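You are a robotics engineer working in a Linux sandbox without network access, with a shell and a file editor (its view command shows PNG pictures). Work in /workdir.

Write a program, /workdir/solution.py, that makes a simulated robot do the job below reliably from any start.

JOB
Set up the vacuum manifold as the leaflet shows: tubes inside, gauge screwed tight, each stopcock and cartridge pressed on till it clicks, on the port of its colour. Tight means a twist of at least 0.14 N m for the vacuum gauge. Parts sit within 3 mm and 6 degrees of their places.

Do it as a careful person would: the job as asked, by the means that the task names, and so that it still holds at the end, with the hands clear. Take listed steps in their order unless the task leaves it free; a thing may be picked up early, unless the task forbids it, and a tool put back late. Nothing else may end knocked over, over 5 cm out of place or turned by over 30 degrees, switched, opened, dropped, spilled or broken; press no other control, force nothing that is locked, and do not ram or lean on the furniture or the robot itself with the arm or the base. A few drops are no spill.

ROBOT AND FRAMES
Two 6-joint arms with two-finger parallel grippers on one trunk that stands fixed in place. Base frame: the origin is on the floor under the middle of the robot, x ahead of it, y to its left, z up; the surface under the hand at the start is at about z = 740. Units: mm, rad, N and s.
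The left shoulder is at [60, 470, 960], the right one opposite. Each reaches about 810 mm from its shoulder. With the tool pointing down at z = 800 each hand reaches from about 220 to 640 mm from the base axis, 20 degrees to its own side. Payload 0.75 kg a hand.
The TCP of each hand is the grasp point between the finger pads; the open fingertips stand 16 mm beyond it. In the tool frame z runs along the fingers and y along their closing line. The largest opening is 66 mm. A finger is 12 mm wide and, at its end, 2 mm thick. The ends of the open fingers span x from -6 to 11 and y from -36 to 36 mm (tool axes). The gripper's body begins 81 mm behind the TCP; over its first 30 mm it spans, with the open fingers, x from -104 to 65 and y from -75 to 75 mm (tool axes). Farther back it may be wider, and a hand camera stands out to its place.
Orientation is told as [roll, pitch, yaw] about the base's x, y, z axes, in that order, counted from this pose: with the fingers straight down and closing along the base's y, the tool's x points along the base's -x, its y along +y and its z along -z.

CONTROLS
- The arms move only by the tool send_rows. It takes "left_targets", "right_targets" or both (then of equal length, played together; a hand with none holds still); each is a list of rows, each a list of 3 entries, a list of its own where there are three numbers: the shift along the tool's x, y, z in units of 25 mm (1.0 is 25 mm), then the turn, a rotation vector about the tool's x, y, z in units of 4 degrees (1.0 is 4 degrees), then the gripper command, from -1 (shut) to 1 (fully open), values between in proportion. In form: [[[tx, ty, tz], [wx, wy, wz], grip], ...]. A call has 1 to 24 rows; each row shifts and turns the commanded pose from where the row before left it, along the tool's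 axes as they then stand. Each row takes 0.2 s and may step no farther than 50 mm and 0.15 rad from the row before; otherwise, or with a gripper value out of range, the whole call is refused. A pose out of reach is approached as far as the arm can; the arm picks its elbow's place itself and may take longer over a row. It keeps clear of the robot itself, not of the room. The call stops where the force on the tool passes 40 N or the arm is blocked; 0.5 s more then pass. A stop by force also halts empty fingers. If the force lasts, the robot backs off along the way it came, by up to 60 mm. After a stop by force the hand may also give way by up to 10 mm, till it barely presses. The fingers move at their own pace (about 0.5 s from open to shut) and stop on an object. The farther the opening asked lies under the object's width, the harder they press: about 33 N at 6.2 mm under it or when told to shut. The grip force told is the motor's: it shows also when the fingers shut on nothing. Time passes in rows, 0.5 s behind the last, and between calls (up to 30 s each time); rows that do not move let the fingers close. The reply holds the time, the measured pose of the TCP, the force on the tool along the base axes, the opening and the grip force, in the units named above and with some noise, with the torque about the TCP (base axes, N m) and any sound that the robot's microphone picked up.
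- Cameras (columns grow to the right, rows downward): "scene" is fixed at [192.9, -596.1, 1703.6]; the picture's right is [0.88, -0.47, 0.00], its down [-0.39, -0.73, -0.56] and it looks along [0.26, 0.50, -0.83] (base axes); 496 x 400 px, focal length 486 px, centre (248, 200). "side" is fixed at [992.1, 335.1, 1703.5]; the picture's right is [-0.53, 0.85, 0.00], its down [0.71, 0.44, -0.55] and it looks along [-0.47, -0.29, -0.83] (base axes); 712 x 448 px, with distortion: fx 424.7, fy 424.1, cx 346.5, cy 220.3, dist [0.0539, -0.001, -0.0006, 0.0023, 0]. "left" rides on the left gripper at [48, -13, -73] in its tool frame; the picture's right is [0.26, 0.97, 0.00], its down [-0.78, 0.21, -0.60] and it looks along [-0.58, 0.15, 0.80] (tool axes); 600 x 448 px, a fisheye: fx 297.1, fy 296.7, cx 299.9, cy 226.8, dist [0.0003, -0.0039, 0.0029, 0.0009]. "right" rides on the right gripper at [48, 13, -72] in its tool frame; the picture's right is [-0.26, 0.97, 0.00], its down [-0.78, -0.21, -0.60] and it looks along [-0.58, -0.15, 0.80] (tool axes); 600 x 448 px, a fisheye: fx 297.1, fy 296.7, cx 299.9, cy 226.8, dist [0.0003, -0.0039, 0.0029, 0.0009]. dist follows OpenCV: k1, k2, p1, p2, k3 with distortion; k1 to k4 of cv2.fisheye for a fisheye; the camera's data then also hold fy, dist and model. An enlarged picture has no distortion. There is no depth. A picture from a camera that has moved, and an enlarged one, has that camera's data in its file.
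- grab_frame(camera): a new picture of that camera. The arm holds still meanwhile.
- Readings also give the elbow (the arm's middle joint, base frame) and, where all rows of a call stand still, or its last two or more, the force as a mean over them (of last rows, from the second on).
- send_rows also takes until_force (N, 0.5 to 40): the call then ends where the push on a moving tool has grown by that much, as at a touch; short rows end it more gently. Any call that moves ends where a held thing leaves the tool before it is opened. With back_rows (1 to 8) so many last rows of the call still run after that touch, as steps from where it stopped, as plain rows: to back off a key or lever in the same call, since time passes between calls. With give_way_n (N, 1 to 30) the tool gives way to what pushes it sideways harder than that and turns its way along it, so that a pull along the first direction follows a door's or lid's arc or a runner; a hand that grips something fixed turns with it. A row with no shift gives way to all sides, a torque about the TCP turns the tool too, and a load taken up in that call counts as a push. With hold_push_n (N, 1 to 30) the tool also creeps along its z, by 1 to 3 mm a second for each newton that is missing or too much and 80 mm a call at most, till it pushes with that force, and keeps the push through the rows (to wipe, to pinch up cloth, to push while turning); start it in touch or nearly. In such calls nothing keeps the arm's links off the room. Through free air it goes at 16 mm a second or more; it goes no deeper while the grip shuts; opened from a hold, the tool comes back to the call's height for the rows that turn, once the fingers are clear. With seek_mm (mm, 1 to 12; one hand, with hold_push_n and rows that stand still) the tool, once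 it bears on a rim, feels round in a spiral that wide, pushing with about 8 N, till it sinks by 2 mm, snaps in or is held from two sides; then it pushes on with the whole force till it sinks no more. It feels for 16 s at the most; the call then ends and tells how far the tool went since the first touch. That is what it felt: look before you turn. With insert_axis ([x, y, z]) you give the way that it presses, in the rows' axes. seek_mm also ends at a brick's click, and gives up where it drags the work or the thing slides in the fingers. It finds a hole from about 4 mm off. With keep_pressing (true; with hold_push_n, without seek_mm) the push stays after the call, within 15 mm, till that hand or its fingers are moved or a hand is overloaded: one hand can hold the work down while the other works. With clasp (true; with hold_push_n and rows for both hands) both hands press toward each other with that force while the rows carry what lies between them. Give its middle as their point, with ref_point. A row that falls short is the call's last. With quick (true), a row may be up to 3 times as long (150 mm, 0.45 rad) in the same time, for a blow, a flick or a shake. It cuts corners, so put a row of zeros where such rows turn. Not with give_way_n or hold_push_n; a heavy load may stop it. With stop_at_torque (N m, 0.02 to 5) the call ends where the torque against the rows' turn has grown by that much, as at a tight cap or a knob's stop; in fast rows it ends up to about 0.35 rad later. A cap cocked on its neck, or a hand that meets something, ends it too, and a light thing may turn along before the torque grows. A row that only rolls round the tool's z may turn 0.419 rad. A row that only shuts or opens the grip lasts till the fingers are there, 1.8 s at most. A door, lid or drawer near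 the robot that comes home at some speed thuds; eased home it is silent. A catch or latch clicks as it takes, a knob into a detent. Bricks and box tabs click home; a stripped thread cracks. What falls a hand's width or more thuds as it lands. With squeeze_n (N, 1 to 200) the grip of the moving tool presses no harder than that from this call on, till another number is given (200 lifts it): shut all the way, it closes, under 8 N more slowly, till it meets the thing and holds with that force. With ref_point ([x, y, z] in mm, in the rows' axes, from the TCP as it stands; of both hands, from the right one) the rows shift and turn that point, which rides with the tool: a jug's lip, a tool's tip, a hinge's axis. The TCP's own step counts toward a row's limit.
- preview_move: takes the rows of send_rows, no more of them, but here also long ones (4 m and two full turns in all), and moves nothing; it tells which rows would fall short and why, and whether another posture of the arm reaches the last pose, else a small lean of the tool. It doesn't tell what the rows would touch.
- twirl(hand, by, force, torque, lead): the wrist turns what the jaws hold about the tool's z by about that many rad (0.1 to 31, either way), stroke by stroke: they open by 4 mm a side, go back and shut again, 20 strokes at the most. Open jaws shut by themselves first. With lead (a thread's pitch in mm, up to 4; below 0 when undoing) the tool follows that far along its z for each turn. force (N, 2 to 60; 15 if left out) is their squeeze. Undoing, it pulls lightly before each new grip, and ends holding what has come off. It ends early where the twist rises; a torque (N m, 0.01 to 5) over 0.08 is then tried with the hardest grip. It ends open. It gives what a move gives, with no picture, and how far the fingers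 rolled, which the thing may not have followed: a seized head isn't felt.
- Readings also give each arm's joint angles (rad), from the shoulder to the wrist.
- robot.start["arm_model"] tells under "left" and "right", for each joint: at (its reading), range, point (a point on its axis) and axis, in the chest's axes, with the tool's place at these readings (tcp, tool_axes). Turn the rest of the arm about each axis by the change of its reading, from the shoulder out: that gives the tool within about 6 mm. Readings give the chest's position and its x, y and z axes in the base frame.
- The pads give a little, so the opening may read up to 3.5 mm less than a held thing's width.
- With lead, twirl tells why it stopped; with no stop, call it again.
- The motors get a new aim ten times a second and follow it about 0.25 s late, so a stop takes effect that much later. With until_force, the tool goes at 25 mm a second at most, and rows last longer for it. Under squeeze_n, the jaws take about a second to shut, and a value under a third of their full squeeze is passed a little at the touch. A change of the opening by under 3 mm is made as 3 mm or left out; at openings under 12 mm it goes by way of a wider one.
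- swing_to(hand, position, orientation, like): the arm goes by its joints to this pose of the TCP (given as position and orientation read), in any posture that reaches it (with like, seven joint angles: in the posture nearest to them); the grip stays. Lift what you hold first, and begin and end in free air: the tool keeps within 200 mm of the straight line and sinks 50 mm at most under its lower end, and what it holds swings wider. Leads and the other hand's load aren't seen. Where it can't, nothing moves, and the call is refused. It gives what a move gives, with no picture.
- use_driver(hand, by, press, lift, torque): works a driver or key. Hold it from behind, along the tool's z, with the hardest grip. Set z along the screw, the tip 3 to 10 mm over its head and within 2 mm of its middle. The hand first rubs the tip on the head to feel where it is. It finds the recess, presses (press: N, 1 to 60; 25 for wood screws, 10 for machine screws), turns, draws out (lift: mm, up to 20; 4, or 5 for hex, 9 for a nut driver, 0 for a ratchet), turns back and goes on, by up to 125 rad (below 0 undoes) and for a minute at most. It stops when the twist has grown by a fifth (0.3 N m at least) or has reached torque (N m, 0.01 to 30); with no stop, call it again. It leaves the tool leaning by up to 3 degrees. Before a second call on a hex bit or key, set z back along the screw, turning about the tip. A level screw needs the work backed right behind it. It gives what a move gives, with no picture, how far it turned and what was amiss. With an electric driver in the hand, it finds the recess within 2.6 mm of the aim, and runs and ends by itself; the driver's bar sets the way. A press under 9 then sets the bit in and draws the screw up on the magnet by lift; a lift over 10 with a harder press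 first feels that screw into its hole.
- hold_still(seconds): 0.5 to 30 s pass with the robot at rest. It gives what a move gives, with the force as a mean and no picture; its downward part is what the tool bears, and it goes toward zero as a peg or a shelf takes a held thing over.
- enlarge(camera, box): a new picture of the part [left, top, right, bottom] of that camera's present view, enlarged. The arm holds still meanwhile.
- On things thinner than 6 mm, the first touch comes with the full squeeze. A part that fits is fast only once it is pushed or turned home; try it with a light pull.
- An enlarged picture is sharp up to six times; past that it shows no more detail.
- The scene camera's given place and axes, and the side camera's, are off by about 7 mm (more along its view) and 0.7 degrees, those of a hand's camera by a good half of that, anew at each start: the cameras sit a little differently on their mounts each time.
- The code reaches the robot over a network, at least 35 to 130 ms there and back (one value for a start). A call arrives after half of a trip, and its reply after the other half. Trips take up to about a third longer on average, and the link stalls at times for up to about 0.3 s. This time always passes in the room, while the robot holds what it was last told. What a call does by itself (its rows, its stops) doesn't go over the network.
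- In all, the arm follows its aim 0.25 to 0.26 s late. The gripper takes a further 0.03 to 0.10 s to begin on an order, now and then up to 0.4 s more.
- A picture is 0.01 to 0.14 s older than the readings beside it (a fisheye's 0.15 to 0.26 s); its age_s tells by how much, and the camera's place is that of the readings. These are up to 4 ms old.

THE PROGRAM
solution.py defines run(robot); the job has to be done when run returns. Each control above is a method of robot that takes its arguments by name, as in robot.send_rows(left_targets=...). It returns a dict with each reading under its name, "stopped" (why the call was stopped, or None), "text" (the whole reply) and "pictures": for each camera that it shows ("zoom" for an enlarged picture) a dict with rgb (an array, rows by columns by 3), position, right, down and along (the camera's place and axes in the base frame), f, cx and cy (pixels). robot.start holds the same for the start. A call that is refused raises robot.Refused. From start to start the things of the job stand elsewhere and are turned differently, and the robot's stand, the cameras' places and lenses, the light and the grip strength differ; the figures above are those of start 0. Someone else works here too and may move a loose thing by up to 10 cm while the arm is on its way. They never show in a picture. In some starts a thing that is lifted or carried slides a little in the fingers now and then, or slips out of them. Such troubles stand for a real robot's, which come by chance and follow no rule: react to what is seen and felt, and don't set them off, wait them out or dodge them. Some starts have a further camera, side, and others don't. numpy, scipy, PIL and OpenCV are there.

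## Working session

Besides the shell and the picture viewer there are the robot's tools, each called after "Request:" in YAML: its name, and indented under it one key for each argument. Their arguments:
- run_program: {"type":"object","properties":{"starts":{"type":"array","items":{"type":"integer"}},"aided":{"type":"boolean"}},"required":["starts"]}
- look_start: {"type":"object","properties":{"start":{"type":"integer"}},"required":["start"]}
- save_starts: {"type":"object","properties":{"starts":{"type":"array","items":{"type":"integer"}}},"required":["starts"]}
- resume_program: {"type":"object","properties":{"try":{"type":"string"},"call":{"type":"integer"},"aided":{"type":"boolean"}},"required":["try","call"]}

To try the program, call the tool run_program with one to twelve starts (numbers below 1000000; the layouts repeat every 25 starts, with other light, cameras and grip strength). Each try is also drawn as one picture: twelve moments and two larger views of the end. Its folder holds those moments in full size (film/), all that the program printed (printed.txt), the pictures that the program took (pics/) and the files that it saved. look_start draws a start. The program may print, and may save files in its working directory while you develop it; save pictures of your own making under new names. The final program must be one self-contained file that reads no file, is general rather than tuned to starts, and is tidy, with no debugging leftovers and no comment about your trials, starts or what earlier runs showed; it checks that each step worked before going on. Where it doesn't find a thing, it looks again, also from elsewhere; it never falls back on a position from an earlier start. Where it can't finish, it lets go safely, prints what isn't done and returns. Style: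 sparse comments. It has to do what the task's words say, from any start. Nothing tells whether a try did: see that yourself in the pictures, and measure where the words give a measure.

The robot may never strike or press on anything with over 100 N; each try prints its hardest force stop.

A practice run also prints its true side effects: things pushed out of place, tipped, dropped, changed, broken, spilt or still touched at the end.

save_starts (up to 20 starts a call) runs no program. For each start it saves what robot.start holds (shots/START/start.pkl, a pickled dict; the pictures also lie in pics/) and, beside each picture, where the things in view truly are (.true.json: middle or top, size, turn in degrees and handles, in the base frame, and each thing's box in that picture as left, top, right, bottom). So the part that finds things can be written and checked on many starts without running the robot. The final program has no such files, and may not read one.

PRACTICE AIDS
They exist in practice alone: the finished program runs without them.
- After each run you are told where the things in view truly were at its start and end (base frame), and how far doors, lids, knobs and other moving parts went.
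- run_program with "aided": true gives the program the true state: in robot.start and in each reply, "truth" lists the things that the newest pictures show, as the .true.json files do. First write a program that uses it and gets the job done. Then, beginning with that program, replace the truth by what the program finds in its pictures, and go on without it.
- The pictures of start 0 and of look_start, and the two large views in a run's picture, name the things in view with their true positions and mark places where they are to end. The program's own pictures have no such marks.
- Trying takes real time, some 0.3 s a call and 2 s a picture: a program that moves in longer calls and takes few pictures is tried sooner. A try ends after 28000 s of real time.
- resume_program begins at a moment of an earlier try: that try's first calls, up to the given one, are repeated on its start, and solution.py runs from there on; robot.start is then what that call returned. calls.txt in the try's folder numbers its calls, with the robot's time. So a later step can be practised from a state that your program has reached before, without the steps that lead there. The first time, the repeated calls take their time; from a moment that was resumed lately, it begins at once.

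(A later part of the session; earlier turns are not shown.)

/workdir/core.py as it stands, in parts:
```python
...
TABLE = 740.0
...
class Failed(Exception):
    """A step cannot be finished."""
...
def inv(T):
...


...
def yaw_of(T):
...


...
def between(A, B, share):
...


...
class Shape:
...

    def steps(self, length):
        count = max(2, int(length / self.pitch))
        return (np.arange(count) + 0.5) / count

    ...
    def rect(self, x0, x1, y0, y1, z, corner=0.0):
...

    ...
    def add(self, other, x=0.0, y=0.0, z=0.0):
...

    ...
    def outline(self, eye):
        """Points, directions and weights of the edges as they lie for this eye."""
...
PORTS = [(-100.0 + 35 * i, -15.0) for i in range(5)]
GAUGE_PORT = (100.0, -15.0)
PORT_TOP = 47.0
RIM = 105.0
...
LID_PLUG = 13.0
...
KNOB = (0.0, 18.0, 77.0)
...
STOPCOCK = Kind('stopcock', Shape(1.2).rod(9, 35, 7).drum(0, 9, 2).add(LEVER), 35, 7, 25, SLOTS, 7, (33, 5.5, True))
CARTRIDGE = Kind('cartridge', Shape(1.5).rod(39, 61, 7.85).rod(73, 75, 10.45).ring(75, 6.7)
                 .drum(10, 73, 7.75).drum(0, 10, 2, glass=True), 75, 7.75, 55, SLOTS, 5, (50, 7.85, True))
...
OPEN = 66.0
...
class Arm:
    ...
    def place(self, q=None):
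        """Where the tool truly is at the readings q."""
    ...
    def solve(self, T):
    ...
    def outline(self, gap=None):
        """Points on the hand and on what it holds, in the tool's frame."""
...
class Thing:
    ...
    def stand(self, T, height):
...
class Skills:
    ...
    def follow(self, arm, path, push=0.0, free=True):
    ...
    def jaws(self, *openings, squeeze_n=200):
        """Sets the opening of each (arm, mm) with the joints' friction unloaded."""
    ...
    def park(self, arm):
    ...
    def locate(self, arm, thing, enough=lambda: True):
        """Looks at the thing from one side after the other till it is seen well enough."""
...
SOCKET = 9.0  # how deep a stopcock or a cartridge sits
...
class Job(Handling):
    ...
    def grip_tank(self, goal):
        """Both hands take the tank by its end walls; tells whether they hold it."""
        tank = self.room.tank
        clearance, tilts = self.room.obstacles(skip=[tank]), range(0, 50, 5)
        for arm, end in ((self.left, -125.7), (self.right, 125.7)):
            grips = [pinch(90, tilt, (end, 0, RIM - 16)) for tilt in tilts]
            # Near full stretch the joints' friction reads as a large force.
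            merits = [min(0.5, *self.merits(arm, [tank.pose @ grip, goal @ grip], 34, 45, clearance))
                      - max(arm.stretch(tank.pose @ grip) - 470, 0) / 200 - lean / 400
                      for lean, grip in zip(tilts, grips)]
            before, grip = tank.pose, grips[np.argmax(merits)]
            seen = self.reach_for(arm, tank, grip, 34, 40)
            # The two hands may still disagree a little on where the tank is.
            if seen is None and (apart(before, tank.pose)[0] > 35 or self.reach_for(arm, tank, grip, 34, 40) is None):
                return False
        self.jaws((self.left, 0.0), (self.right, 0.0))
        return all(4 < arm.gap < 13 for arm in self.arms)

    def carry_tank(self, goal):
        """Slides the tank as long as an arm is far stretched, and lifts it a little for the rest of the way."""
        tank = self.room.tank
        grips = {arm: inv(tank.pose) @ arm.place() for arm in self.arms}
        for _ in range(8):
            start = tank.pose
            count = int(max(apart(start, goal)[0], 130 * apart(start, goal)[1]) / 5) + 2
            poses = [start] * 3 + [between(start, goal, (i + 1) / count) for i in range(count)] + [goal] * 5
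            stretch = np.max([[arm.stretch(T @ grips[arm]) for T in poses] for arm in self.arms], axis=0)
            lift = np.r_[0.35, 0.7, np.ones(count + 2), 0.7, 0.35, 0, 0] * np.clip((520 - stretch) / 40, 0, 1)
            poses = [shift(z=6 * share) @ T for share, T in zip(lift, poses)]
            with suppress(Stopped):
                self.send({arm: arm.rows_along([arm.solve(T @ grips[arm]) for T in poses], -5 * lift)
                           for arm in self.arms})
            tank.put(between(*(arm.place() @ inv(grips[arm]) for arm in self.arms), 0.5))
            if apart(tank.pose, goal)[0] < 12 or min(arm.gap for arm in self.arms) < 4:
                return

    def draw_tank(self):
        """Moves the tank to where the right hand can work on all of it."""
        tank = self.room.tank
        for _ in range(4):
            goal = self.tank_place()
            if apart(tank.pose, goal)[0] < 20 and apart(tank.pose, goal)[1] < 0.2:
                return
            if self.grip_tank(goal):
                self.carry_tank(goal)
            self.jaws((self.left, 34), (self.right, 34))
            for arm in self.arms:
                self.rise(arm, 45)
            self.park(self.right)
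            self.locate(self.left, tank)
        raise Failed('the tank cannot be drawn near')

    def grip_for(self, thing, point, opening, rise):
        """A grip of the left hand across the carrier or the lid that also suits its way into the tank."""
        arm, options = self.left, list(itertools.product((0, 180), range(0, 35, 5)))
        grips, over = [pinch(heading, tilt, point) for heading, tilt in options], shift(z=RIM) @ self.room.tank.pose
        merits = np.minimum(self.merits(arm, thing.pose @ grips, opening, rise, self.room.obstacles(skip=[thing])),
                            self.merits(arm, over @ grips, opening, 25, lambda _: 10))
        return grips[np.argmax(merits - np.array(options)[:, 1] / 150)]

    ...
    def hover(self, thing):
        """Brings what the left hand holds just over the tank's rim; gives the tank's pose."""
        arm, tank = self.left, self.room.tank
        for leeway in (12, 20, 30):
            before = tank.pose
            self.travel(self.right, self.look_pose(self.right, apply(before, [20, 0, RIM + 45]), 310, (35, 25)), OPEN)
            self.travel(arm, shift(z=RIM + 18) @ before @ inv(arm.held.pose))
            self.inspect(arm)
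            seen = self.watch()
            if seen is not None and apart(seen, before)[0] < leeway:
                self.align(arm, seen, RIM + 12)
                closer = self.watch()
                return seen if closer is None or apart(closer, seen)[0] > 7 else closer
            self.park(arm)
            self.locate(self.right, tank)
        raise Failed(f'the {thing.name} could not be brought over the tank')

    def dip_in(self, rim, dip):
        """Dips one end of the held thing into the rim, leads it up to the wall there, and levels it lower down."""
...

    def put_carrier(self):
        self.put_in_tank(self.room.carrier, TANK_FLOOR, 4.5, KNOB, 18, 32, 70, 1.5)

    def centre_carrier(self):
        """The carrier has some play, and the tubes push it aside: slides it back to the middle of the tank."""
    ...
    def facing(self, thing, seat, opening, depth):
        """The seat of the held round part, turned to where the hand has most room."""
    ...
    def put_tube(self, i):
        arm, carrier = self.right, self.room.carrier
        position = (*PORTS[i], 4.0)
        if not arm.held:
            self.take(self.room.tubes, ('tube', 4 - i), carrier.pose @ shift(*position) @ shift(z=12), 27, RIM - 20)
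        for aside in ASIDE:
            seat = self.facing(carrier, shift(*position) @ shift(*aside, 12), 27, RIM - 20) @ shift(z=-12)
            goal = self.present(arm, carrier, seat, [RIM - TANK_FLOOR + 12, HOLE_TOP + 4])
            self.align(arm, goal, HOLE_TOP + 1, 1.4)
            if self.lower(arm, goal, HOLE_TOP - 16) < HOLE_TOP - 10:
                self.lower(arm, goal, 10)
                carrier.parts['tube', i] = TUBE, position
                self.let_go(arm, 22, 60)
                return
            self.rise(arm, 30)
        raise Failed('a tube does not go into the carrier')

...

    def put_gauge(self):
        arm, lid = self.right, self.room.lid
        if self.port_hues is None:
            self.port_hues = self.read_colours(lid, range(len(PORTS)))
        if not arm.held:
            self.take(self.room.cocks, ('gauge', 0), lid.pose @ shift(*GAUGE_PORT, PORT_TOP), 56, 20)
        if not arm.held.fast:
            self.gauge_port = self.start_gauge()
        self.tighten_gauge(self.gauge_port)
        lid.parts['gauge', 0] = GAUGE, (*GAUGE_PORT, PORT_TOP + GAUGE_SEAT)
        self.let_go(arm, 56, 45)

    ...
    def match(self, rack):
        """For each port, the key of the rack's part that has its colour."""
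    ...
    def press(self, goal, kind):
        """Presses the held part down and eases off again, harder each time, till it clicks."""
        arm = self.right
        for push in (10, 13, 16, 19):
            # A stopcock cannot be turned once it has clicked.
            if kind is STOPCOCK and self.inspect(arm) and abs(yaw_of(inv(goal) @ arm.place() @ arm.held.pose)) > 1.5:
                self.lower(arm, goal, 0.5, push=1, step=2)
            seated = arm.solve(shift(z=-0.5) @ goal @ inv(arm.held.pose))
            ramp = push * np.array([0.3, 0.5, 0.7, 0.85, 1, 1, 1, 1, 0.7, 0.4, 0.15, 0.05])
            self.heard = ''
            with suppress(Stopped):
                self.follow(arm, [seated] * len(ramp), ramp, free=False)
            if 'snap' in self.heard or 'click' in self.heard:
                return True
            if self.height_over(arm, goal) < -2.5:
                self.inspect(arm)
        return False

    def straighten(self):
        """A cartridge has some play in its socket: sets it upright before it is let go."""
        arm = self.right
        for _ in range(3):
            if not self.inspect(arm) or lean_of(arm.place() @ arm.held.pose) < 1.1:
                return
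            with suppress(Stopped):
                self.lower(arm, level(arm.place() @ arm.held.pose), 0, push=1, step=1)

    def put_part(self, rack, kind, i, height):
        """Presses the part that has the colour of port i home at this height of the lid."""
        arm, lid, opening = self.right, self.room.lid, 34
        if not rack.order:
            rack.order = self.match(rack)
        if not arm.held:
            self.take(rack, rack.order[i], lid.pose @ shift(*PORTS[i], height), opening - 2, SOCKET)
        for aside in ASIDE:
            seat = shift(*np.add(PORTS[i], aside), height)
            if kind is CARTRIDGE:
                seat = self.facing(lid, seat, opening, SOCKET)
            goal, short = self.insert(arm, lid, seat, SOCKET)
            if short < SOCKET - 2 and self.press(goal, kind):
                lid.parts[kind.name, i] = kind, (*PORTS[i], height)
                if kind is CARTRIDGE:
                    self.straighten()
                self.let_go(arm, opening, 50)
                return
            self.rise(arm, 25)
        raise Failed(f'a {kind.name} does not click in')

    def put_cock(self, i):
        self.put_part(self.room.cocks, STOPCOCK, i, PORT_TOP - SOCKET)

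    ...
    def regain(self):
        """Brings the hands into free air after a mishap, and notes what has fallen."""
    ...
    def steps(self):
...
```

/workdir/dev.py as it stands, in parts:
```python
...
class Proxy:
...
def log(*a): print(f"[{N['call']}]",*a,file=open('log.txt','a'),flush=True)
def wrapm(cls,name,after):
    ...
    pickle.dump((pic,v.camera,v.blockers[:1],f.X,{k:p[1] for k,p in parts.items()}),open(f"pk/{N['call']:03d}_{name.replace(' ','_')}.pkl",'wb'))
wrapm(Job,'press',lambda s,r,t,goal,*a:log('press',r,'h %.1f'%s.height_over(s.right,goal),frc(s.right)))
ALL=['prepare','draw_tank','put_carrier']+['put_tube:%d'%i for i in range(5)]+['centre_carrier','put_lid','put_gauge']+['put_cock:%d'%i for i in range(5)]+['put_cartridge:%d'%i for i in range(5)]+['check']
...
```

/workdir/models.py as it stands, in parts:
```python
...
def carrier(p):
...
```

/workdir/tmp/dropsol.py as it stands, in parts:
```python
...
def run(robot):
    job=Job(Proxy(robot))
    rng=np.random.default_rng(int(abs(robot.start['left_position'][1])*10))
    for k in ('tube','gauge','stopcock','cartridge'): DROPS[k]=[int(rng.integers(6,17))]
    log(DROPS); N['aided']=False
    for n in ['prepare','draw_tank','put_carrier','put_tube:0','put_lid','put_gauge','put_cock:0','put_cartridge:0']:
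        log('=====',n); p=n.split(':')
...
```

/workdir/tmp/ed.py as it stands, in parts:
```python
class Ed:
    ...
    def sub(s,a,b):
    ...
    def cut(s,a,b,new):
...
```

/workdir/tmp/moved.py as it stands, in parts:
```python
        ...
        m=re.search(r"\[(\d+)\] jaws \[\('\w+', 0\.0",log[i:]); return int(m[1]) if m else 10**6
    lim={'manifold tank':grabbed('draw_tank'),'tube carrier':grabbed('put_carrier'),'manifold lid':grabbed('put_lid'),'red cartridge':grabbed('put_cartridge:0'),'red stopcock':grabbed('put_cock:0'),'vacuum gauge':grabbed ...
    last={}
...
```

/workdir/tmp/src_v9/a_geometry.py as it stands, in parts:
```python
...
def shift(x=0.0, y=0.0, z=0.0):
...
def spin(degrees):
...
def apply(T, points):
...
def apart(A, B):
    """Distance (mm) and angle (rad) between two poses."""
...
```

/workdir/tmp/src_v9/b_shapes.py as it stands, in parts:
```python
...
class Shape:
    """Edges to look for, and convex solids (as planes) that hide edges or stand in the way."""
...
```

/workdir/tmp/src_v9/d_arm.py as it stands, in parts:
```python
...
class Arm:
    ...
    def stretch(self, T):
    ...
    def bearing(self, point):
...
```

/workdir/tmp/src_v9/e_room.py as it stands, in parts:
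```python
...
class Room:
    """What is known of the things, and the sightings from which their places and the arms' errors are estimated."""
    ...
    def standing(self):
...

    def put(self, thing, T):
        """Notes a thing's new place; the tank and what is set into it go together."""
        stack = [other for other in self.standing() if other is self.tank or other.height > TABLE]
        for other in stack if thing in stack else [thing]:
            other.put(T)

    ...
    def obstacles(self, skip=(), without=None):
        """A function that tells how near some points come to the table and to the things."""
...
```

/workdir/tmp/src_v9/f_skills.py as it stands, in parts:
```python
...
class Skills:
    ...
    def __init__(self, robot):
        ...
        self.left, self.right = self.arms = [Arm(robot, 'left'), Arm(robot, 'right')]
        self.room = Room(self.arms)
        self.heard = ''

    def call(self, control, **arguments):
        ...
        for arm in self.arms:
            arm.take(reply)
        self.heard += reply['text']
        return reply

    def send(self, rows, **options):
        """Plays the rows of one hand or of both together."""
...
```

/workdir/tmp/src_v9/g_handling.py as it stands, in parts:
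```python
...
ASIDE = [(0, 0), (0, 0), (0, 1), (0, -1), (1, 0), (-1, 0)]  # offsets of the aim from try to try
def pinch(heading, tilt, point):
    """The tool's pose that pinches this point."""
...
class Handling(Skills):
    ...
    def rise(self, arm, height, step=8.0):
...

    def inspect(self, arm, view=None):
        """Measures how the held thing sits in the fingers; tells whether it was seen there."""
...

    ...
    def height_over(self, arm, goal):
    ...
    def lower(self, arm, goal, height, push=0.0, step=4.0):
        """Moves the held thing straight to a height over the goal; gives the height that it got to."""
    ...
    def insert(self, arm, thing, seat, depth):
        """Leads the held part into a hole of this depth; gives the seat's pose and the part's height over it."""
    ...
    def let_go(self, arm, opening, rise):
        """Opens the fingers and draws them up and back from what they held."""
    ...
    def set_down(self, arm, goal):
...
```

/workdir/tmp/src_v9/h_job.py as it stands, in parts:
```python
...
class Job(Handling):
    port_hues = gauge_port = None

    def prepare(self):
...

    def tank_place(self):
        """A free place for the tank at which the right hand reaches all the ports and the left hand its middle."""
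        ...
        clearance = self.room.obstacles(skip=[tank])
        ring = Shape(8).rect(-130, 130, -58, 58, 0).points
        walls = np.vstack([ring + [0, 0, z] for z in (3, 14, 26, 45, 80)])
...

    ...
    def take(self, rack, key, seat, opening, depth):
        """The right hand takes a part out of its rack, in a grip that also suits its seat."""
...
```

```bash
cd /workdir; grep -ho "heard: [a-z, ;]*" runs/*/log.txt | sort | uniq -c | sort -rn | head; grep -h "click" runs/*/log.txt | grep ">>" | head -3; grep -n "heard" src/*.py dev.py | cut -c1-150
cat > tmp/e54.py <<'E'
from ed import Ed
e=Ed('src/f_skills.py')
e.sub("""        self.room = Room(self.arms)
        self.heard = ''
""","""        self.room = Room(self.arms)
""")
e.sub("""            arm.take(reply)
        self.heard += reply['text']
        return reply
""","""            arm.take(reply)
        if self.right.held and ('snap' in reply['text'] or 'click' in reply['text']):
            self.right.held.fast = True
        return reply
""")
e=Ed('src/e_room.py')
e.sub('''    def put(self, thing, T):
        """Notes a thing's new place; the tank and what is set into it go together."""
        stack = [other for other in self.standing() if other is self.tank or other.height > TABLE]
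        for other in stack if thing in stack else [thing]:
''','''    def stack(self):
        """The tank and what is set into it."""
        return [thing for thing in self.standing() if thing is self.tank or thing.height > TABLE]

    def put(self, thing, T):
        """Notes the new place of a thing, and of those that go with it."""
        for other in self.stack() if thing in self.stack() else [thing]:
''')
e=Ed('src/h_job.py')
e.sub("    port_hues = gauge_port = None\n","    berth = port_hues = gauge_port = None\n")
e.cut('''    def tank_place(self):''','''        ring = Shape(8)''','''    def strain(self, T):
        """How far the hands would have to overreach to work on the tank at the pose T."""
        left, right, lid = self.left, self.right, RIM - LID_PLUG + PORT_TOP
        gauge, port, knob = apply(T, [(*GAUGE_PORT, lid + 45), (*PORTS[0], lid + 95), np.add(KNOB, [0, 0, RIM + 15])])
        return (3 * max(right.stretch(pinch(0, 0, gauge)) - 565, 0)
                + max(right.stretch(pinch(right.bearing(port), 30, port)) - 560, 0)
                + max(left.stretch(pinch(0, 0, knob)) - 570, 0))

    def tank_place(self):
        """A free place for the tank at which the right hand reaches all the ports and the left hand its middle."""
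        tank, options = self.room.tank, []
        for x, y, yaw in itertools.product(range(300, 500, 10), range(-60, 121, 10), range(-125, -50, 5)):
            T = shift(x, y, TABLE) @ spin(yaw)
            if apply(T, [(-130, -58, 0), (130, -58, 0)])[:, 0].min() > 240:
                options.append((self.strain(T) + 0.03 * apart(T, tank.pose)[0] + 5 * apart(T, tank.pose)[1], T))
        clearance = self.room.obstacles(skip=self.room.stack())
''')
E
cat tmp/ed.py
```

```text
    587 heard: snap
     14 heard: thud
     10 heard: snap 
      3 heard: pop
      2 heard: thud 
      1 heard: thud, thud
src/f_skills.py:14:        self.heard = ''
src/f_skills.py:23:        self.heard += reply['text']
src/h_job.py:408:            self.heard = ''
src/h_job.py:411:            if 'snap' in self.heard or 'click' in self.heard:
class Ed:
    def __init__(s,f): s.f='/workdir/'+f; s.s=open(s.f).read()
    def sub(s,a,b):
        assert s.s.count(a)==1,(s.f,a,s.s.count(a)); s.s=s.s.replace(a,b); open(s.f,'w').write(s.s); return s
    def cut(s,a,b,new):
        i=s.s.index(a); j=s.s.index(b,i) if b else len(s.s); s.s=s.s[:i]+new+s.s[j:]; open(s.f,'w').write(s.s); return s
```

```bash
cd /workdir; cat >> tmp/e54.py <<'E'
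e.sub('''        tank = self.room.tank
        clearance, tilts = self.room.obstacles(skip=[tank]), range(0, 50, 5)
''','''        tank, beside_tubes = self.room.tank, 10 * bool(self.room.carrier.parts)
        clearance, tilts = self.room.obstacles(skip=self.room.stack()), range(0, 50, 5)
''')
e.sub("(end, 0, RIM - 16)","(end, beside_tubes, RIM - 16)")
e.sub("            tank.put(between(*(arm.place()","            self.room.put(tank, between(*(arm.place()")
e.sub('''[1] < 0.2:
                return
''','''[1] < 0.2:
                self.berth = tank.pose
                return
''')
e.sub('''    def grip_for(self''','''    def astray(self):
        """Whether the tank, not yet shut, has been moved from where it was drawn to a place that is harder to reach."""
        tank = self.room.tank.pose
        return (self.berth is not None and self.room.lid.height == TABLE and apart(tank, self.berth)[0] > 25
                and (self.strain(tank) > self.strain(self.berth) + 15 or tank[0, 3] < 280))

    def draw_tank_back(self):
        for arm in filter(lambda arm: arm.held, self.arms):
            thing, origin = arm.held.thing, arm.held.origin
            self.set_down(arm, origin)
            if arm is self.left:
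                thing.stand(origin, TABLE)
        self.draw_tank()
        self.park(self.left)
        if len(self.room.carrier.parts) == len(PORTS):
            self.centre_carrier()

    def grip_for(self''')
e.sub('''            self.locate(self.right, tank)
        raise Failed(f'the {thing.name} could not be brought''','''            self.locate(self.right, tank)
            if thing is self.room.lid and self.astray():
                break
        raise Failed(f'the {thing.name} could not be brought''')
e.sub('''        position = (*PORTS[i], 4.0)
''','''        position = (*PORTS[i], 4.0)
        if ('tube', i) in carrier.parts:
            return
''')
e.sub('''        if self.port_hues is None:
''','''        if ('gauge', 0) in lid.parts:
            return
        if self.port_hues is None:
''')
e.cut('''        for push in (10, 13, 16, 19):''','''    def straighten''','''        for push in (10, 13, 16, 19):
            if arm.held.fast:
                return
            if self.height_over(arm, goal) < -2.5:
                self.inspect(arm)
            # A stopcock cannot be turned once it has clicked.
            if kind is STOPCOCK and self.inspect(arm) and abs(yaw_of(inv(goal) @ arm.place() @ arm.held.pose)) > 1.5:
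                self.lower(arm, goal, 0.5, push=1, step=2)
            seated = arm.solve(shift(z=-0.5) @ goal @ inv(arm.held.pose))
            ramp = push * np.array([0.3, 0.5, 0.7, 0.85, 1, 1, 1, 1, 0.7, 0.4, 0.15, 0.05])
            with suppress(Stopped):
                self.follow(arm, [seated] * len(ramp), ramp, free=False)

''')
e.cut('''        if not rack.order:''','''    def put_cock''','''        if (kind.name, i) in lid.parts:
            return
        if not rack.order:
            rack.order = self.match(rack)
        if not arm.held:
            self.take(rack, rack.order[i], lid.pose @ shift(*PORTS[i], height), opening - 2, SOCKET)
        for aside in ASIDE:
            if arm.held.fast:
                break
            seat = shift(*np.add(PORTS[i], aside), height)
            if kind is CARTRIDGE:
                seat = self.facing(lid, seat, opening, SOCKET)
            goal, short = self.insert(arm, lid, seat, SOCKET)
            if short < SOCKET - 2:
                self.press(goal, kind)
            if not arm.held.fast:
                self.rise(arm, 25)
        if not arm.held.fast:
            raise Failed(f'a {kind.name} does not click in')
        lid.parts[kind.name, i], arm.held.thing.carried = (kind, (*PORTS[i], height)), False
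        if kind is CARTRIDGE:
            self.straighten()
        self.let_go(arm, opening, 50)

''')
e.cut('''        for _ in range(4):
            try:
                return step''','''    def steps''','''        for tries_left in range(4, -1, -1):
            try:
                if self.astray():
                    self.draw_tank_back()
                return step(*arguments)
            except Failed as failure:
                if not tries_left:
                    raise
                print('Trying again:', failure)
                with suppress(Failed):
                    self.regain()

    def give_up(self):
        """Puts what the hands hold back, or else down where they are, and takes them out of the way."""
        with suppress(Failed):
            self.regain()
        for arm in self.arms:
            with suppress(Failed):
                if arm.held and not arm.held.fast:
                    self.set_down(arm, arm.held.origin)
            with suppress(Failed):
                if arm.held and not arm.held.fast:
                    self.sink(arm)
            with suppress(Failed):
                if arm.held:
                    self.let_go(arm, OPEN, 50)
                self.park(arm)

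''')
e=Ed('src/g_handling.py')
e.sub('''    def inspect(self''','''    def sink(self, arm):
        """Goes straight down till the hand or what it holds meets something."""
        clearance, points, here = self.room.obstacles(), arm.outline(), arm.place()
        self.rise(arm, next(h for h in itertools.count(0, -2) if clearance(apply(shift(z=h) @ here, points)) < 1), 5)

    def inspect(self''')
E
PYTHONPATH=tmp python3 tmp/e54.py && ./build.sh && awk 'length>120' core.py; python3 -m pyflakes core.py 2>/dev/null
sed -i "s/wrapm(Job,'press',lambda s,r,t,goal,\*a:log('press',r,/wrapm(Job,'press',lambda s,r,t,goal,*a:log('press',s.right.held.fast,/" dev.py
cat > tmp/strays.py <<'E'
import sys; sys.path.insert(0,'/workdir')
from dev import *
def shove(job):
    room=job.room; tank=room.tank; rng=np.random.default_rng(int(tank.spot[0]*1000)); before=tank.pose
    clear=room.obstacles(skip=room.stack()); ring=Shape(8).rect(-130,130,-58,58,10).points
    for _ in range(200):
        a=np.radians(rng.uniform(-50,80)); goal=shift(*rng.uniform(65,100)*np.array([np.cos(a),np.sin(a)]))@before@spin(rng.uniform(-8,8))
        if clear(apply(goal,ring),table=False)>15: break
    while not job.grip_tank(goal): pass
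    job.carry_tank(goal); job.jaws((job.left,34),(job.right,34))
    for arm in job.arms: job.rise(arm,45)
    for arm in job.arms: job.park(arm)
    log('SHOVED',before[:2,3],tank.spot,job.strain(before),job.strain(tank.pose)); print('shoved',before[:2,3].round(),tank.spot[:2].round(),'strain %.0f %.0f'%(job.strain(before),job.strain(tank.pose)))
    room.put(tank,before)
Job.shove=shove
wrapm(Job,'draw_tank_back',lambda s,r,t:(log('DRAWN BACK',s.room.tank.spot),print('drawn back')))
def run(robot):
    job=Job(Proxy(robot)); names=ALL[:ALL.index('put_gauge')+1]+['put_cock:0','put_cartridge:0']
    k=int(robot.start['left_position'][0]*10+robot.start['right_position'][1]*10)%3
    at=['put_carrier','put_tube:2','put_lid'][k]; names.insert(names.index(at),'shove'); print('before',at)
    steps(job,names)
E
cp tmp/strays.py solution.py; rm -rf runs/0[0-4]*/pics runs/05[0-2]*/pics; df -h /workdir | tail -1
```

```text
/dev/vda        252G   50G   32G  62% /
```

Request:
run_program:
  starts: [113,114,115,116,117,118,119,120]
  aided: true

```text
start 113: the program ran to its end; ended at 10 s after 12 calls; force stops 0; side effects: none; picture: runs/054_start113/film.png
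truly, at the start (base frame, mm): manifold tank middle [481.0, 58.0, 793.0], turned -75.0 degrees; tube carrier middle [466.0, 351.0, 786.0], turned -80.0 degrees; manifold lid middle [635.0, 360.0, 763.0], turned -90.0 degrees; collection tube middle [659.0, -156.0, 787.0], turned -91.0 degrees; collection tube middle [658.0, -196.0, 787.0], turned -91.0 degrees; collection tube middle [657.0, -236.0, 787.0], turned -91.0 degrees; collection tube middle [657.0, -276.0, 787.0], turned -91.0 degrees; collection tube middle [656.0, -316.0, 787.0], turned -91.0 degrees; red stopcock middle [364.0, -304.0, 764.0], turned -89.0 degrees; red cartridge middle [581.0, -280.0, 782.0], turned -86.0 degrees; yellow stopcock middle [365.0, -384.0, 764.0], turned -89.0 degrees; yellow cartridge middle [572.0, -160.0, 782.0], turned -86.0 degrees; green stopcock middle [362.0, -224.0, 764.0], turned -89.0 degrees; green cartridge middle [584.0, -320.0, 782.0], turned -86.0 degrees; blue stopcock middle [363.0, -264.0, 764.0], turned -89.0 degrees; blue cartridge middle [578.0, -240.0, 782.0], turned -86.0 degrees
truly, at the end (base frame, mm): manifold tank middle [481.0, 58.0, 793.0], turned -75.0 degrees; tube carrier middle [466.0, 351.0, 786.0], turned -80.0 degrees; manifold lid middle [635.0, 360.0, 763.0], turned -90.0 degrees; collection tube middle [659.0, -156.0, 787.0], turned -91.0 degrees; collection tube middle [658.0, -196.0, 787.0], turned -91.0 degrees; collection tube middle [657.0, -236.0, 787.0], turned -91.0 degrees; collection tube middle [657.0, -276.0, 787.0], turned -91.0 degrees; collection tube middle [656.0, -316.0, 787.0], turned -91.0 degrees; red stopcock middle [364.0, -304.0, 764.0], turned -89.0 degrees; red cartridge middle [581.0, -280.0, 782.0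], turned -86.0 degrees; yellow stopcock middle [365.0, -384.0, 764.0], turned -89.0 degrees; yellow cartridge middle [572.0, -160.0, 782.0], turned -86.0 degrees; green stopcock middle [362.0, -224.0, 764.0], turned -89.0 degrees; green cartridge middle [584.0, -320.0, 782.0], turned -86.0 degrees; blue stopcock middle [363.0, -264.0, 764.0], turned -89.0 degrees; blue cartridge middle [578.0, -240.0, 782.0], turned -86.0 degrees
before put_tube:2
AT prepare 0 ose
    return self.last if self.fallen else shift(*self.spot[:3]) @ spin(self.spot[3])
                                                ~~~~~~~~~^^^^
TypeError: 'NoneType' object is not subscriptable

JUDGE ('BAD', 18, ['tube carrier', 'manifold lid', 'vacuum gauge unseen', 'red stopcock', 'red cartridge']) worst 521.0 mm 15 deg yaws [-14.0, -14.0, -14.0, -14.0] calls 12

start 114: the program ran to its end; ended at 11 s after 12 calls; force stops 0; side effects: none; picture: runs/054_start114/film.png
truly, at the start (base frame, mm): manifold tank middle [498.0, 0.0, 793.0], turned -87.0 degrees; tube carrier middle [403.0, 314.0, 786.0], turned -114.0 degrees; manifold lid middle [628.0, 343.0, 763.0], turned -89.0 degrees; collection tube middle [656.0, -163.0, 787.0], turned -97.0 degrees; collection tube middle [652.0, -203.0, 787.0], turned -97.0 degrees; collection tube middle [647.0, -243.0, 787.0], turned -97.0 degrees; collection tube middle [643.0, -283.0, 787.0], turned -97.0 degrees; collection tube middle [638.0, -322.0, 787.0], turned -97.0 degrees; red stopcock middle [356.0, -253.0, 764.0], turned -68.0 degrees; red cartridge middle [558.0, -309.0, 782.0], turned -97.0 degrees; yellow stopcock middle [386.0, -327.0, 764.0], turned -68.0 degrees; yellow cartridge middle [572.0, -190.0,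 782.0], turned -97.0 degrees; green stopcock middle [326.0, -179.0, 764.0], turned -68.0 degrees; green cartridge middle [553.0, -349.0, 782.0], turned -97.0 degrees; blue stopcock middle [341.0, -216.0, 764.0], turned -68.0 degrees; blue cartridge middle [563.0, -270.0, 782.0], turned -97.0 degrees
truly, at the end (base frame, mm): manifold tank middle [498.0, 0.0, 793.0], turned -87.0 degrees; tube carrier middle [403.0, 314.0, 786.0], turned -114.0 degrees; manifold lid middle [628.0, 343.0, 763.0], turned -89.0 degrees; collection tube middle [656.0, -163.0, 787.0], turned -97.0 degrees; collection tube middle [652.0, -203.0, 787.0], turned -97.0 degrees; collection tube middle [647.0, -243.0, 787.0], turned -97.0 degrees; collection tube middle [643.0, -283.0, 787.0], turned -97.0 degrees; collection tube middle [638.0, -322.0, 787.0], turned -97.0 degrees; red stopcock middle [356.0, -253.0, 764.0], turned -68.0 degrees; red cartridge middle [558.0, -309.0, 782.0], turned -97.0 degrees; yellow stopcock middle [386.0, -327.0, 764.0], turned -68.0 degrees; yellow cartridge middle [572.0, -190.0, 782.0], turned -97.0 degrees; green stopcock middle [326.0, -179.0, 764.0], turned -68.0 degrees; green cartridge middle [553.0, -349.0, 782.0], turned -97.0 degrees; blue stopcock middle [341.0, -216.0, 764.0], turned -68.0 degrees; blue cartridge middle [563.0, -270.0, 782.0], turned -97.0 degrees
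before put_tube:2
AT prepare 0 ose
    return self.last if self.fallen else shift(*self.spot[:3]) @ spin(self.spot[3])
                                                ~~~~~~~~~^^^^
TypeError: 'NoneType' object is not subscriptable

JUDGE ('BAD', 18, ['tube carrier', 'manifold lid', 'vacuum gauge unseen', 'red stopcock', 'red cartridge']) worst 442.6 mm 27 deg yaws [19.0, 19.0, 19.0, 19.0] calls 12

start 115: the program ran to its end; ended at 11 s after 12 calls; force stops 0; side effects: none; picture: runs/054_start115/film.png
truly, at the start (base frame, mm): manifold tank middle [531.0, 49.0, 793.0], turned -108.0 degrees; tube carrier middle [455.0, 362.0, 786.0], turned -69.0 degrees; manifold lid middle [628.0, 361.0, 763.0], turned -93.0 degrees; collection tube middle [694.0, -260.0, 787.0], turned -106.0 degrees; collection tube middle [683.0, -298.0, 787.0], turned -106.0 degrees; collection tube middle [672.0, -337.0, 787.0], turned -106.0 degrees; collection tube middle [661.0, -375.0, 787.0], turned -106.0 degrees; collection tube middle [651.0, -414.0, 787.0], turned -106.0 degrees; red stopcock middle [382.0, -181.0, 764.0], turned -93.0 degrees; red cartridge middle [543.0, -385.0, 782.0], turned -91.0 degrees; yellow stopcock middle [379.0, -261.0, 764.0], turned -93.0 degrees; yellow cartridge middle [545.0, -265.0, 782.0], turned -91.0 degrees; green stopcock middle [386.0, -101.0, 764.0], turned -93.0 degrees; green cartridge middle [543.0, -425.0, 782.0], turned -91.0 degrees; blue stopcock middle [384.0, -141.0, 764.0], turned -93.0 degrees; blue cartridge middle [544.0, -345.0, 782.0], turned -91.0 degrees
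truly, at the end (base frame, mm): manifold tank middle [531.0, 49.0, 793.0], turned -108.0 degrees; tube carrier middle [455.0, 362.0, 786.0], turned -69.0 degrees; manifold lid middle [628.0, 361.0, 763.0], turned -93.0 degrees; collection tube middle [694.0, -260.0, 787.0], turned -106.0 degrees; collection tube middle [683.0, -298.0, 787.0], turned -106.0 degrees; collection tube middle [672.0, -337.0, 787.0], turned -106.0 degrees; collection tube middle [661.0, -375.0, 787.0], turned -106.0 degrees; collection tube middle [651.0, -414.0, 787.0], turned -106.0 degrees; red stopcock middle [382.0, -181.0, 764.0], turned -93.0 degrees; red cartridge middle [543.0, -385.0, 782.0], turned -91.0 degrees; yellow stopcock middle [379.0, -261.0, 764.0], turned -93.0 degrees; yellow cartridge middle [545.0, -265.0, 782.0], turned -91.0 degrees; green stopcock middle [386.0, -101.0, 764.0], turned -93.0 degrees; green cartridge middle [543.0, -425.0, 782.0], turned -91.0 degrees; blue stopcock middle [384.0, -141.0, 764.0], turned -93.0 degrees; blue cartridge middle [544.0, -345.0, 782.0], turned -91.0 degrees
before put_carrier
AT prepare 0 ose
    return self.last if self.fallen else shift(*self.spot[:3]) @ spin(self.spot[3])
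                                                ~~~~~~~~~^^^^
TypeError: 'NoneType' object is not subscriptable

JUDGE ('BAD', 18, ['tube carrier', 'manifold lid', 'vacuum gauge unseen', 'red stopcock', 'red cartridge']) worst 554.8 mm 39 deg yaws [15.0, 15.0, 15.0, 15.0] calls 12

start 116: the program ran to its end; ended at 11 s after 12 calls; force stops 0; side effects: none; picture: runs/054_start116/film.png
truly, at the start (base frame, mm): manifold tank middle [499.0, 64.0, 793.0], turned -113.0 degrees; tube carrier middle [445.0, 381.0, 786.0], turned -81.0 degrees; manifold lid middle [622.0, 374.0, 763.0], turned -89.0 degrees; collection tube middle [649.0, -135.0, 787.0], turned -91.0 degrees; collection tube middle [649.0, -175.0, 787.0], turned -91.0 degrees; collection tube middle [648.0, -215.0, 787.0], turned -91.0 degrees; collection tube middle [648.0, -255.0, 787.0], turned -91.0 degrees; collection tube middle [647.0, -295.0, 787.0], turned -91.0 degrees; red stopcock middle [412.0, -272.0, 764.0], turned -99.0 degrees; red cartridge middle [582.0, -385.0, 782.0], turned -90.0 degrees; yellow stopcock middle [400.0, -351.0, 764.0], turned -99.0 degrees; yellow cartridge middle [582.0, -265.0, 782.0], turned -90.0 degrees; green stopcock middle [424.0, -193.0, 764.0], turned -99.0 degrees; green cartridge middle [581.0, -425.0, 782.0], turned -90.0 degrees; blue stopcock middle [418.0, -232.0, 764.0], turned -99.0 degrees; blue cartridge middle [582.0, -345.0, 782.0], turned -90.0 degrees
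truly, at the end (base frame, mm): manifold tank middle [499.0, 64.0, 793.0], turned -113.0 degrees; tube carrier middle [445.0, 381.0, 786.0], turned -81.0 degrees; manifold lid middle [622.0, 374.0, 763.0], turned -89.0 degrees; collection tube middle [649.0, -135.0, 787.0], turned -91.0 degrees; collection tube middle [649.0, -175.0, 787.0], turned -91.0 degrees; collection tube middle [648.0, -215.0, 787.0], turned -91.0 degrees; collection tube middle [648.0, -255.0, 787.0], turned -91.0 degrees; collection tube middle [647.0, -295.0, 787.0], turned -91.0 degrees; red stopcock middle [412.0, -272.0, 764.0], turned -99.0 degrees; red cartridge middle [582.0, -385.0, 782.0], turned -90.0 degrees; yellow stopcock middle [400.0, -351.0, 764.0], turned -99.0 degrees; yellow cartridge middle [582.0, -265.0, 782.0], turned -90.0 degrees; green stopcock middle [424.0, -193.0, 764.0], turned -99.0 degrees; green cartridge middle [581.0, -425.0, 782.0], turned -90.0 degrees; blue stopcock middle [418.0, -232.0, 764.0], turned -99.0 degrees; blue cartridge middle [582.0, -345.0, 782.0], turned -90.0 degrees
before put_lid
AT prepare 0 ose
    return self.last if self.fallen else shift(*self.spot[:3]) @ spin(self.spot[3])
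                                                ~~~~~~~~~^^^^
TypeError: 'NoneType' object is not subscriptable

JUDGE ('BAD', 18, ['tube carrier', 'manifold lid', 'vacuum gauge unseen', 'red stopcock', 'red cartridge']) worst 570.4 mm 32 deg yaws [14.0, 14.0, 14.0, 14.0] calls 12

start 117: the program ran to its end; ended at 11 s after 12 calls; force stops 0; side effects: none; picture: runs/054_start117/film.png
truly, at the start (base frame, mm): manifold tank middle [464.0, 48.0, 793.0], turned -64.0 degrees; tube carrier middle [460.0, 379.0, 786.0], turned -74.0 degrees; manifold lid middle [626.0, 366.0, 763.0], turned -87.0 degrees; collection tube middle [656.0, -113.0, 787.0], turned -89.0 degrees; collection tube middle [657.0, -153.0, 787.0], turned -89.0 degrees; collection tube middle [658.0, -193.0, 787.0], turned -89.0 degrees; collection tube middle [658.0, -232.0, 787.0], turned -89.0 degrees; collection tube middle [659.0, -272.0, 787.0], turned -89.0 degrees; red stopcock middle [351.0, -227.0, 764.0], turned -67.0 degrees; red cartridge middle [579.0, -302.0, 782.0], turned -77.0 degrees; yellow stopcock middle [382.0, -301.0, 764.0], turned -67.0 degrees; yellow cartridge middle [551.0, -185.0, 782.0], turned -77.0 degrees; green stopcock middle [320.0, -153.0, 764.0], turned -67.0 degrees; green cartridge middle [588.0, -341.0, 782.0], turned -77.0 degrees; blue stopcock middle [336.0, -190.0, 764.0], turned -67.0 degrees; blue cartridge middle [570.0, -263.0, 782.0], turned -77.0 degrees
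truly, at the end (base frame, mm): manifold tank middle [464.0, 48.0, 793.0], turned -64.0 degrees; tube carrier middle [460.0, 379.0, 786.0], turned -74.0 degrees; manifold lid middle [626.0, 366.0, 763.0], turned -87.0 degrees; collection tube middle [656.0, -113.0, 787.0], turned -89.0 degrees; collection tube middle [657.0, -153.0, 787.0], turned -89.0 degrees; collection tube middle [658.0, -193.0, 787.0], turned -89.0 degrees; collection tube middle [658.0, -232.0, 787.0], turned -89.0 degrees; collection tube middle [659.0, -272.0, 787.0], turned -89.0 degrees; red stopcock middle [351.0, -227.0, 764.0], turned -67.0 degrees; red cartridge middle [579.0, -302.0, 782.0], turned -77.0 degrees; yellow stopcock middle [382.0, -301.0, 764.0], turned -67.0 degrees; yellow cartridge middle [551.0, -185.0, 782.0], turned -77.0 degrees; green stopcock middle [320.0, -153.0, 764.0], turned -67.0 degrees; green cartridge middle [588.0, -341.0, 782.0], turned -77.0 degrees; blue stopcock middle [336.0, -190.0, 764.0], turned -67.0 degrees; blue cartridge middle [570.0, -263.0, 782.0], turned -77.0 degrees
before put_lid
AT prepare 0 ose
    return self.last if self.fallen else shift(*self.spot[:3]) @ spin(self.spot[3])
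                                                ~~~~~~~~~^^^^
TypeError: 'NoneType' object is not subscriptable

JUDGE ('BAD', 18, ['tube carrier', 'manifold lid', 'vacuum gauge unseen', 'red stopcock', 'red cartridge']) worst 490.3 mm 23 deg yaws [-3.0, -3.0, -3.0, -3.0] calls 12

start 118: the program ran to its end; ended at 11 s after 12 calls; force stops 0; side effects: none; picture: runs/054_start118/film.png
truly, at the start (base frame, mm): manifold tank middle [510.0, 26.0, 793.0], turned -84.0 degrees; tube carrier middle [454.0, 321.0, 786.0], turned -70.0 degrees; manifold lid middle [635.0, 360.0, 763.0], turned -90.0 degrees; collection tube middle [662.0, -242.0, 787.0], turned -69.0 degrees; collection tube middle [676.0, -280.0, 787.0], turned -69.0 degrees; collection tube middle [690.0, -317.0, 787.0], turned -69.0 degrees; collection tube middle [704.0, -355.0, 787.0], turned -69.0 degrees; collection tube middle [718.0, -392.0, 787.0], turned -69.0 degrees; red stopcock middle [375.0, -286.0, 764.0], turned -61.0 degrees; red cartridge middle [551.0, -291.0, 782.0], turned -91.0 degrees; yellow stopcock middle [414.0, -356.0, 764.0], turned -61.0 degrees; yellow cartridge middle [554.0, -171.0, 782.0], turned -91.0 degrees; green stopcock middle [337.0, -215.0, 764.0], turned -61.0 degrees; green cartridge middle [550.0, -331.0, 782.0], turned -91.0 degrees; blue stopcock middle [356.0, -251.0, 764.0], turned -61.0 degrees; blue cartridge middle [552.0, -251.0, 782.0], turned -91.0 degrees
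truly, at the end (base frame, mm): manifold tank middle [510.0, 26.0, 793.0], turned -84.0 degrees; tube carrier middle [454.0, 321.0, 786.0], turned -70.0 degrees; manifold lid middle [635.0, 360.0, 763.0], turned -90.0 degrees; collection tube middle [662.0, -242.0, 787.0], turned -69.0 degrees; collection tube middle [676.0, -280.0, 787.0], turned -69.0 degrees; collection tube middle [690.0, -317.0, 787.0], turned -69.0 degrees; collection tube middle [704.0, -355.0, 787.0], turned -69.0 degrees; collection tube middle [718.0, -392.0, 787.0], turned -69.0 degrees; red stopcock middle [375.0, -286.0, 764.0], turned -61.0 degrees; red cartridge middle [551.0, -291.0, 782.0], turned -91.0 degrees; yellow stopcock middle [414.0, -356.0, 764.0], turned -61.0 degrees; yellow cartridge middle [554.0, -171.0, 782.0], turned -91.0 degrees; green stopcock middle [337.0, -215.0, 764.0], turned -61.0 degrees; green cartridge middle [550.0, -331.0, 782.0], turned -91.0 degrees; blue stopcock middle [356.0, -251.0, 764.0], turned -61.0 degrees; blue cartridge middle [552.0, -251.0, 782.0], turned -91.0 degrees
before put_lid
AT prepare 0 ose
    return self.last if self.fallen else shift(*self.spot[:3]) @ spin(self.spot[3])
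                                                ~~~~~~~~~^^^^
TypeError: 'NoneType' object is not subscriptable

JUDGE ('BAD', 18, ['tube carrier', 'manifold lid', 'vacuum gauge unseen', 'red stopcock', 'red cartridge']) worst 466.0 mm 23 deg yaws [23.0, 23.0, 23.0, 23.0] calls 12

start 119: the program ran to its end; ended at 10 s after 12 calls; force stops 0; side effects: none; picture: runs/054_start119/film.png
truly, at the start (base frame, mm): manifold tank middle [519.0, 52.0, 793.0], turned -106.0 degrees; tube carrier middle [443.0, 358.0, 786.0], turned -96.0 degrees; manifold lid middle [628.0, 363.0, 763.0], turned -88.0 degrees; collection tube middle [652.0, -153.0, 787.0], turned -96.0 degrees; collection tube middle [648.0, -192.0, 787.0], turned -96.0 degrees; collection tube middle [643.0, -232.0, 787.0], turned -96.0 degrees; collection tube middle [639.0, -272.0, 787.0], turned -96.0 degrees; collection tube middle [635.0, -312.0, 787.0], turned -96.0 degrees; red stopcock middle [464.0, -241.0, 764.0], turned -87.0 degrees; red cartridge middle [543.0, -324.0, 782.0], turned -91.0 degrees; yellow stopcock middle [468.0, -321.0, 764.0], turned -87.0 degrees; yellow cartridge middle [544.0, -204.0, 782.0], turned -91.0 degrees; green stopcock middle [460.0, -161.0, 764.0], turned -87.0 degrees; green cartridge middle [542.0, -364.0, 782.0], turned -91.0 degrees; blue stopcock middle [462.0, -201.0, 764.0], turned -87.0 degrees; blue cartridge middle [543.0, -284.0, 782.0], turned -91.0 degrees
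truly, at the end (base frame, mm): manifold tank middle [519.0, 52.0, 793.0], turned -106.0 degrees; tube carrier middle [443.0, 358.0, 786.0], turned -96.0 degrees; manifold lid middle [628.0, 363.0, 763.0], turned -88.0 degrees; collection tube middle [652.0, -153.0, 787.0], turned -96.0 degrees; collection tube middle [648.0, -192.0, 787.0], turned -96.0 degrees; collection tube middle [643.0, -232.0, 787.0], turned -96.0 degrees; collection tube middle [639.0, -272.0, 787.0], turned -96.0 degrees; collection tube middle [635.0, -312.0, 787.0], turned -96.0 degrees; red stopcock middle [464.0, -241.0, 764.0], turned -87.0 degrees; red cartridge middle [543.0, -324.0, 782.0], turned -91.0 degrees; yellow stopcock middle [468.0, -321.0, 764.0], turned -87.0 degrees; yellow cartridge middle [544.0, -204.0, 782.0], turned -91.0 degrees; green stopcock middle [460.0, -161.0, 764.0], turned -87.0 degrees; green cartridge middle [542.0, -364.0, 782.0], turned -91.0 degrees; blue stopcock middle [462.0, -201.0, 764.0], turned -87.0 degrees; blue cartridge middle [543.0, -284.0, 782.0], turned -91.0 degrees
before put_lid
AT prepare 0 ose
    return self.last if self.fallen else shift(*self.spot[:3]) @ spin(self.spot[3])
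                                                ~~~~~~~~~^^^^
TypeError: 'NoneType' object is not subscriptable

JUDGE ('BAD', 18, ['tube carrier', 'manifold lid', 'vacuum gauge unseen', 'red stopcock', 'red cartridge']) worst 499.9 mm 19 deg yaws [19.0, 19.0, 19.0, 19.0] calls 12

start 120: the program ran to its end; ended at 11 s after 12 calls; force stops 0; side effects: none; picture: runs/054_start120/film.png
truly, at the start (base frame, mm): manifold tank middle [525.0, 44.0, 793.0], turned -80.0 degrees; tube carrier middle [457.0, 372.0, 786.0], turned -106.0 degrees; manifold lid middle [635.0, 360.0, 763.0], turned -90.0 degrees; collection tube middle [677.0, -227.0, 787.0], turned -95.0 degrees; collection tube middle [674.0, -267.0, 787.0], turned -95.0 degrees; collection tube middle [671.0, -307.0, 787.0], turned -95.0 degrees; collection tube middle [668.0, -347.0, 787.0], turned -95.0 degrees; collection tube middle [665.0, -387.0, 787.0], turned -95.0 degrees; red stopcock middle [376.0, -268.0, 764.0], turned -85.0 degrees; red cartridge middle [556.0, -347.0, 782.0], turned -101.0 degrees; yellow stopcock middle [383.0, -347.0, 764.0], turned -85.0 degrees; yellow cartridge middle [578.0, -229.0, 782.0], turned -101.0 degrees; green stopcock middle [370.0, -188.0, 764.0], turned -85.0 degrees; green cartridge middle [548.0, -387.0, 782.0], turned -101.0 degrees; blue stopcock middle [373.0, -228.0, 764.0], turned -85.0 degrees; blue cartridge middle [563.0, -308.0, 782.0], turned -101.0 degrees
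truly, at the end (base frame, mm): manifold tank middle [525.0, 44.0, 793.0], turned -80.0 degrees; tube carrier middle [457.0, 372.0, 786.0], turned -106.0 degrees; manifold lid middle [635.0, 360.0, 763.0], turned -90.0 degrees; collection tube middle [677.0, -227.0, 787.0], turned -95.0 degrees; collection tube middle [674.0, -267.0, 787.0], turned -95.0 degrees; collection tube middle [671.0, -307.0, 787.0], turned -95.0 degrees; collection tube middle [668.0, -347.0, 787.0], turned -95.0 degrees; collection tube middle [665.0, -387.0, 787.0], turned -95.0 degrees; red stopcock middle [376.0, -268.0, 764.0], turned -85.0 degrees; red cartridge middle [556.0, -347.0, 782.0], turned -101.0 degrees; yellow stopcock middle [383.0, -347.0, 764.0], turned -85.0 degrees; yellow cartridge middle [578.0, -229.0, 782.0], turned -101.0 degrees; green stopcock middle [370.0, -188.0, 764.0], turned -85.0 degrees; green cartridge middle [548.0, -387.0, 782.0], turned -101.0 degrees; blue stopcock middle [373.0, -228.0, 764.0], turned -85.0 degrees; blue cartridge middle [563.0, -308.0, 782.0], turned -101.0 degrees
before put_carrier
AT prepare 0 ose
    return self.last if self.fallen else shift(*self.spot[:3]) @ spin(self.spot[3])
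                                                ~~~~~~~~~^^^^
TypeError: 'NoneType' object is not subscriptable

JUDGE ('BAD', 18, ['tube carrier', 'manifold lid', 'vacuum gauge unseen', 'red stopcock', 'red cartridge']) worst 513.8 mm 26 deg yaws [-5.0, -5.0, -5.0, -5.0] calls 12
```

```bash
cd /workdir; PYTHONPATH=tmp python3 - <<'E'
from ed import Ed
e=Ed('src/h_job.py')
e.cut('''        tank = self.room.tank.pose
        return (self.berth''','''    def draw_tank_back''','''        tank = self.room.tank
        if self.berth is None or self.room.lid.height > TABLE or apart(tank.pose, self.berth)[0] < 25:
            return False
        return self.strain(tank.pose) > self.strain(self.berth) + 15 or tank.spot[0] < 280

''')
E
./build.sh; awk 'length>120' core.py; rm -rf runs/054_*
```

```text
(no output)
```

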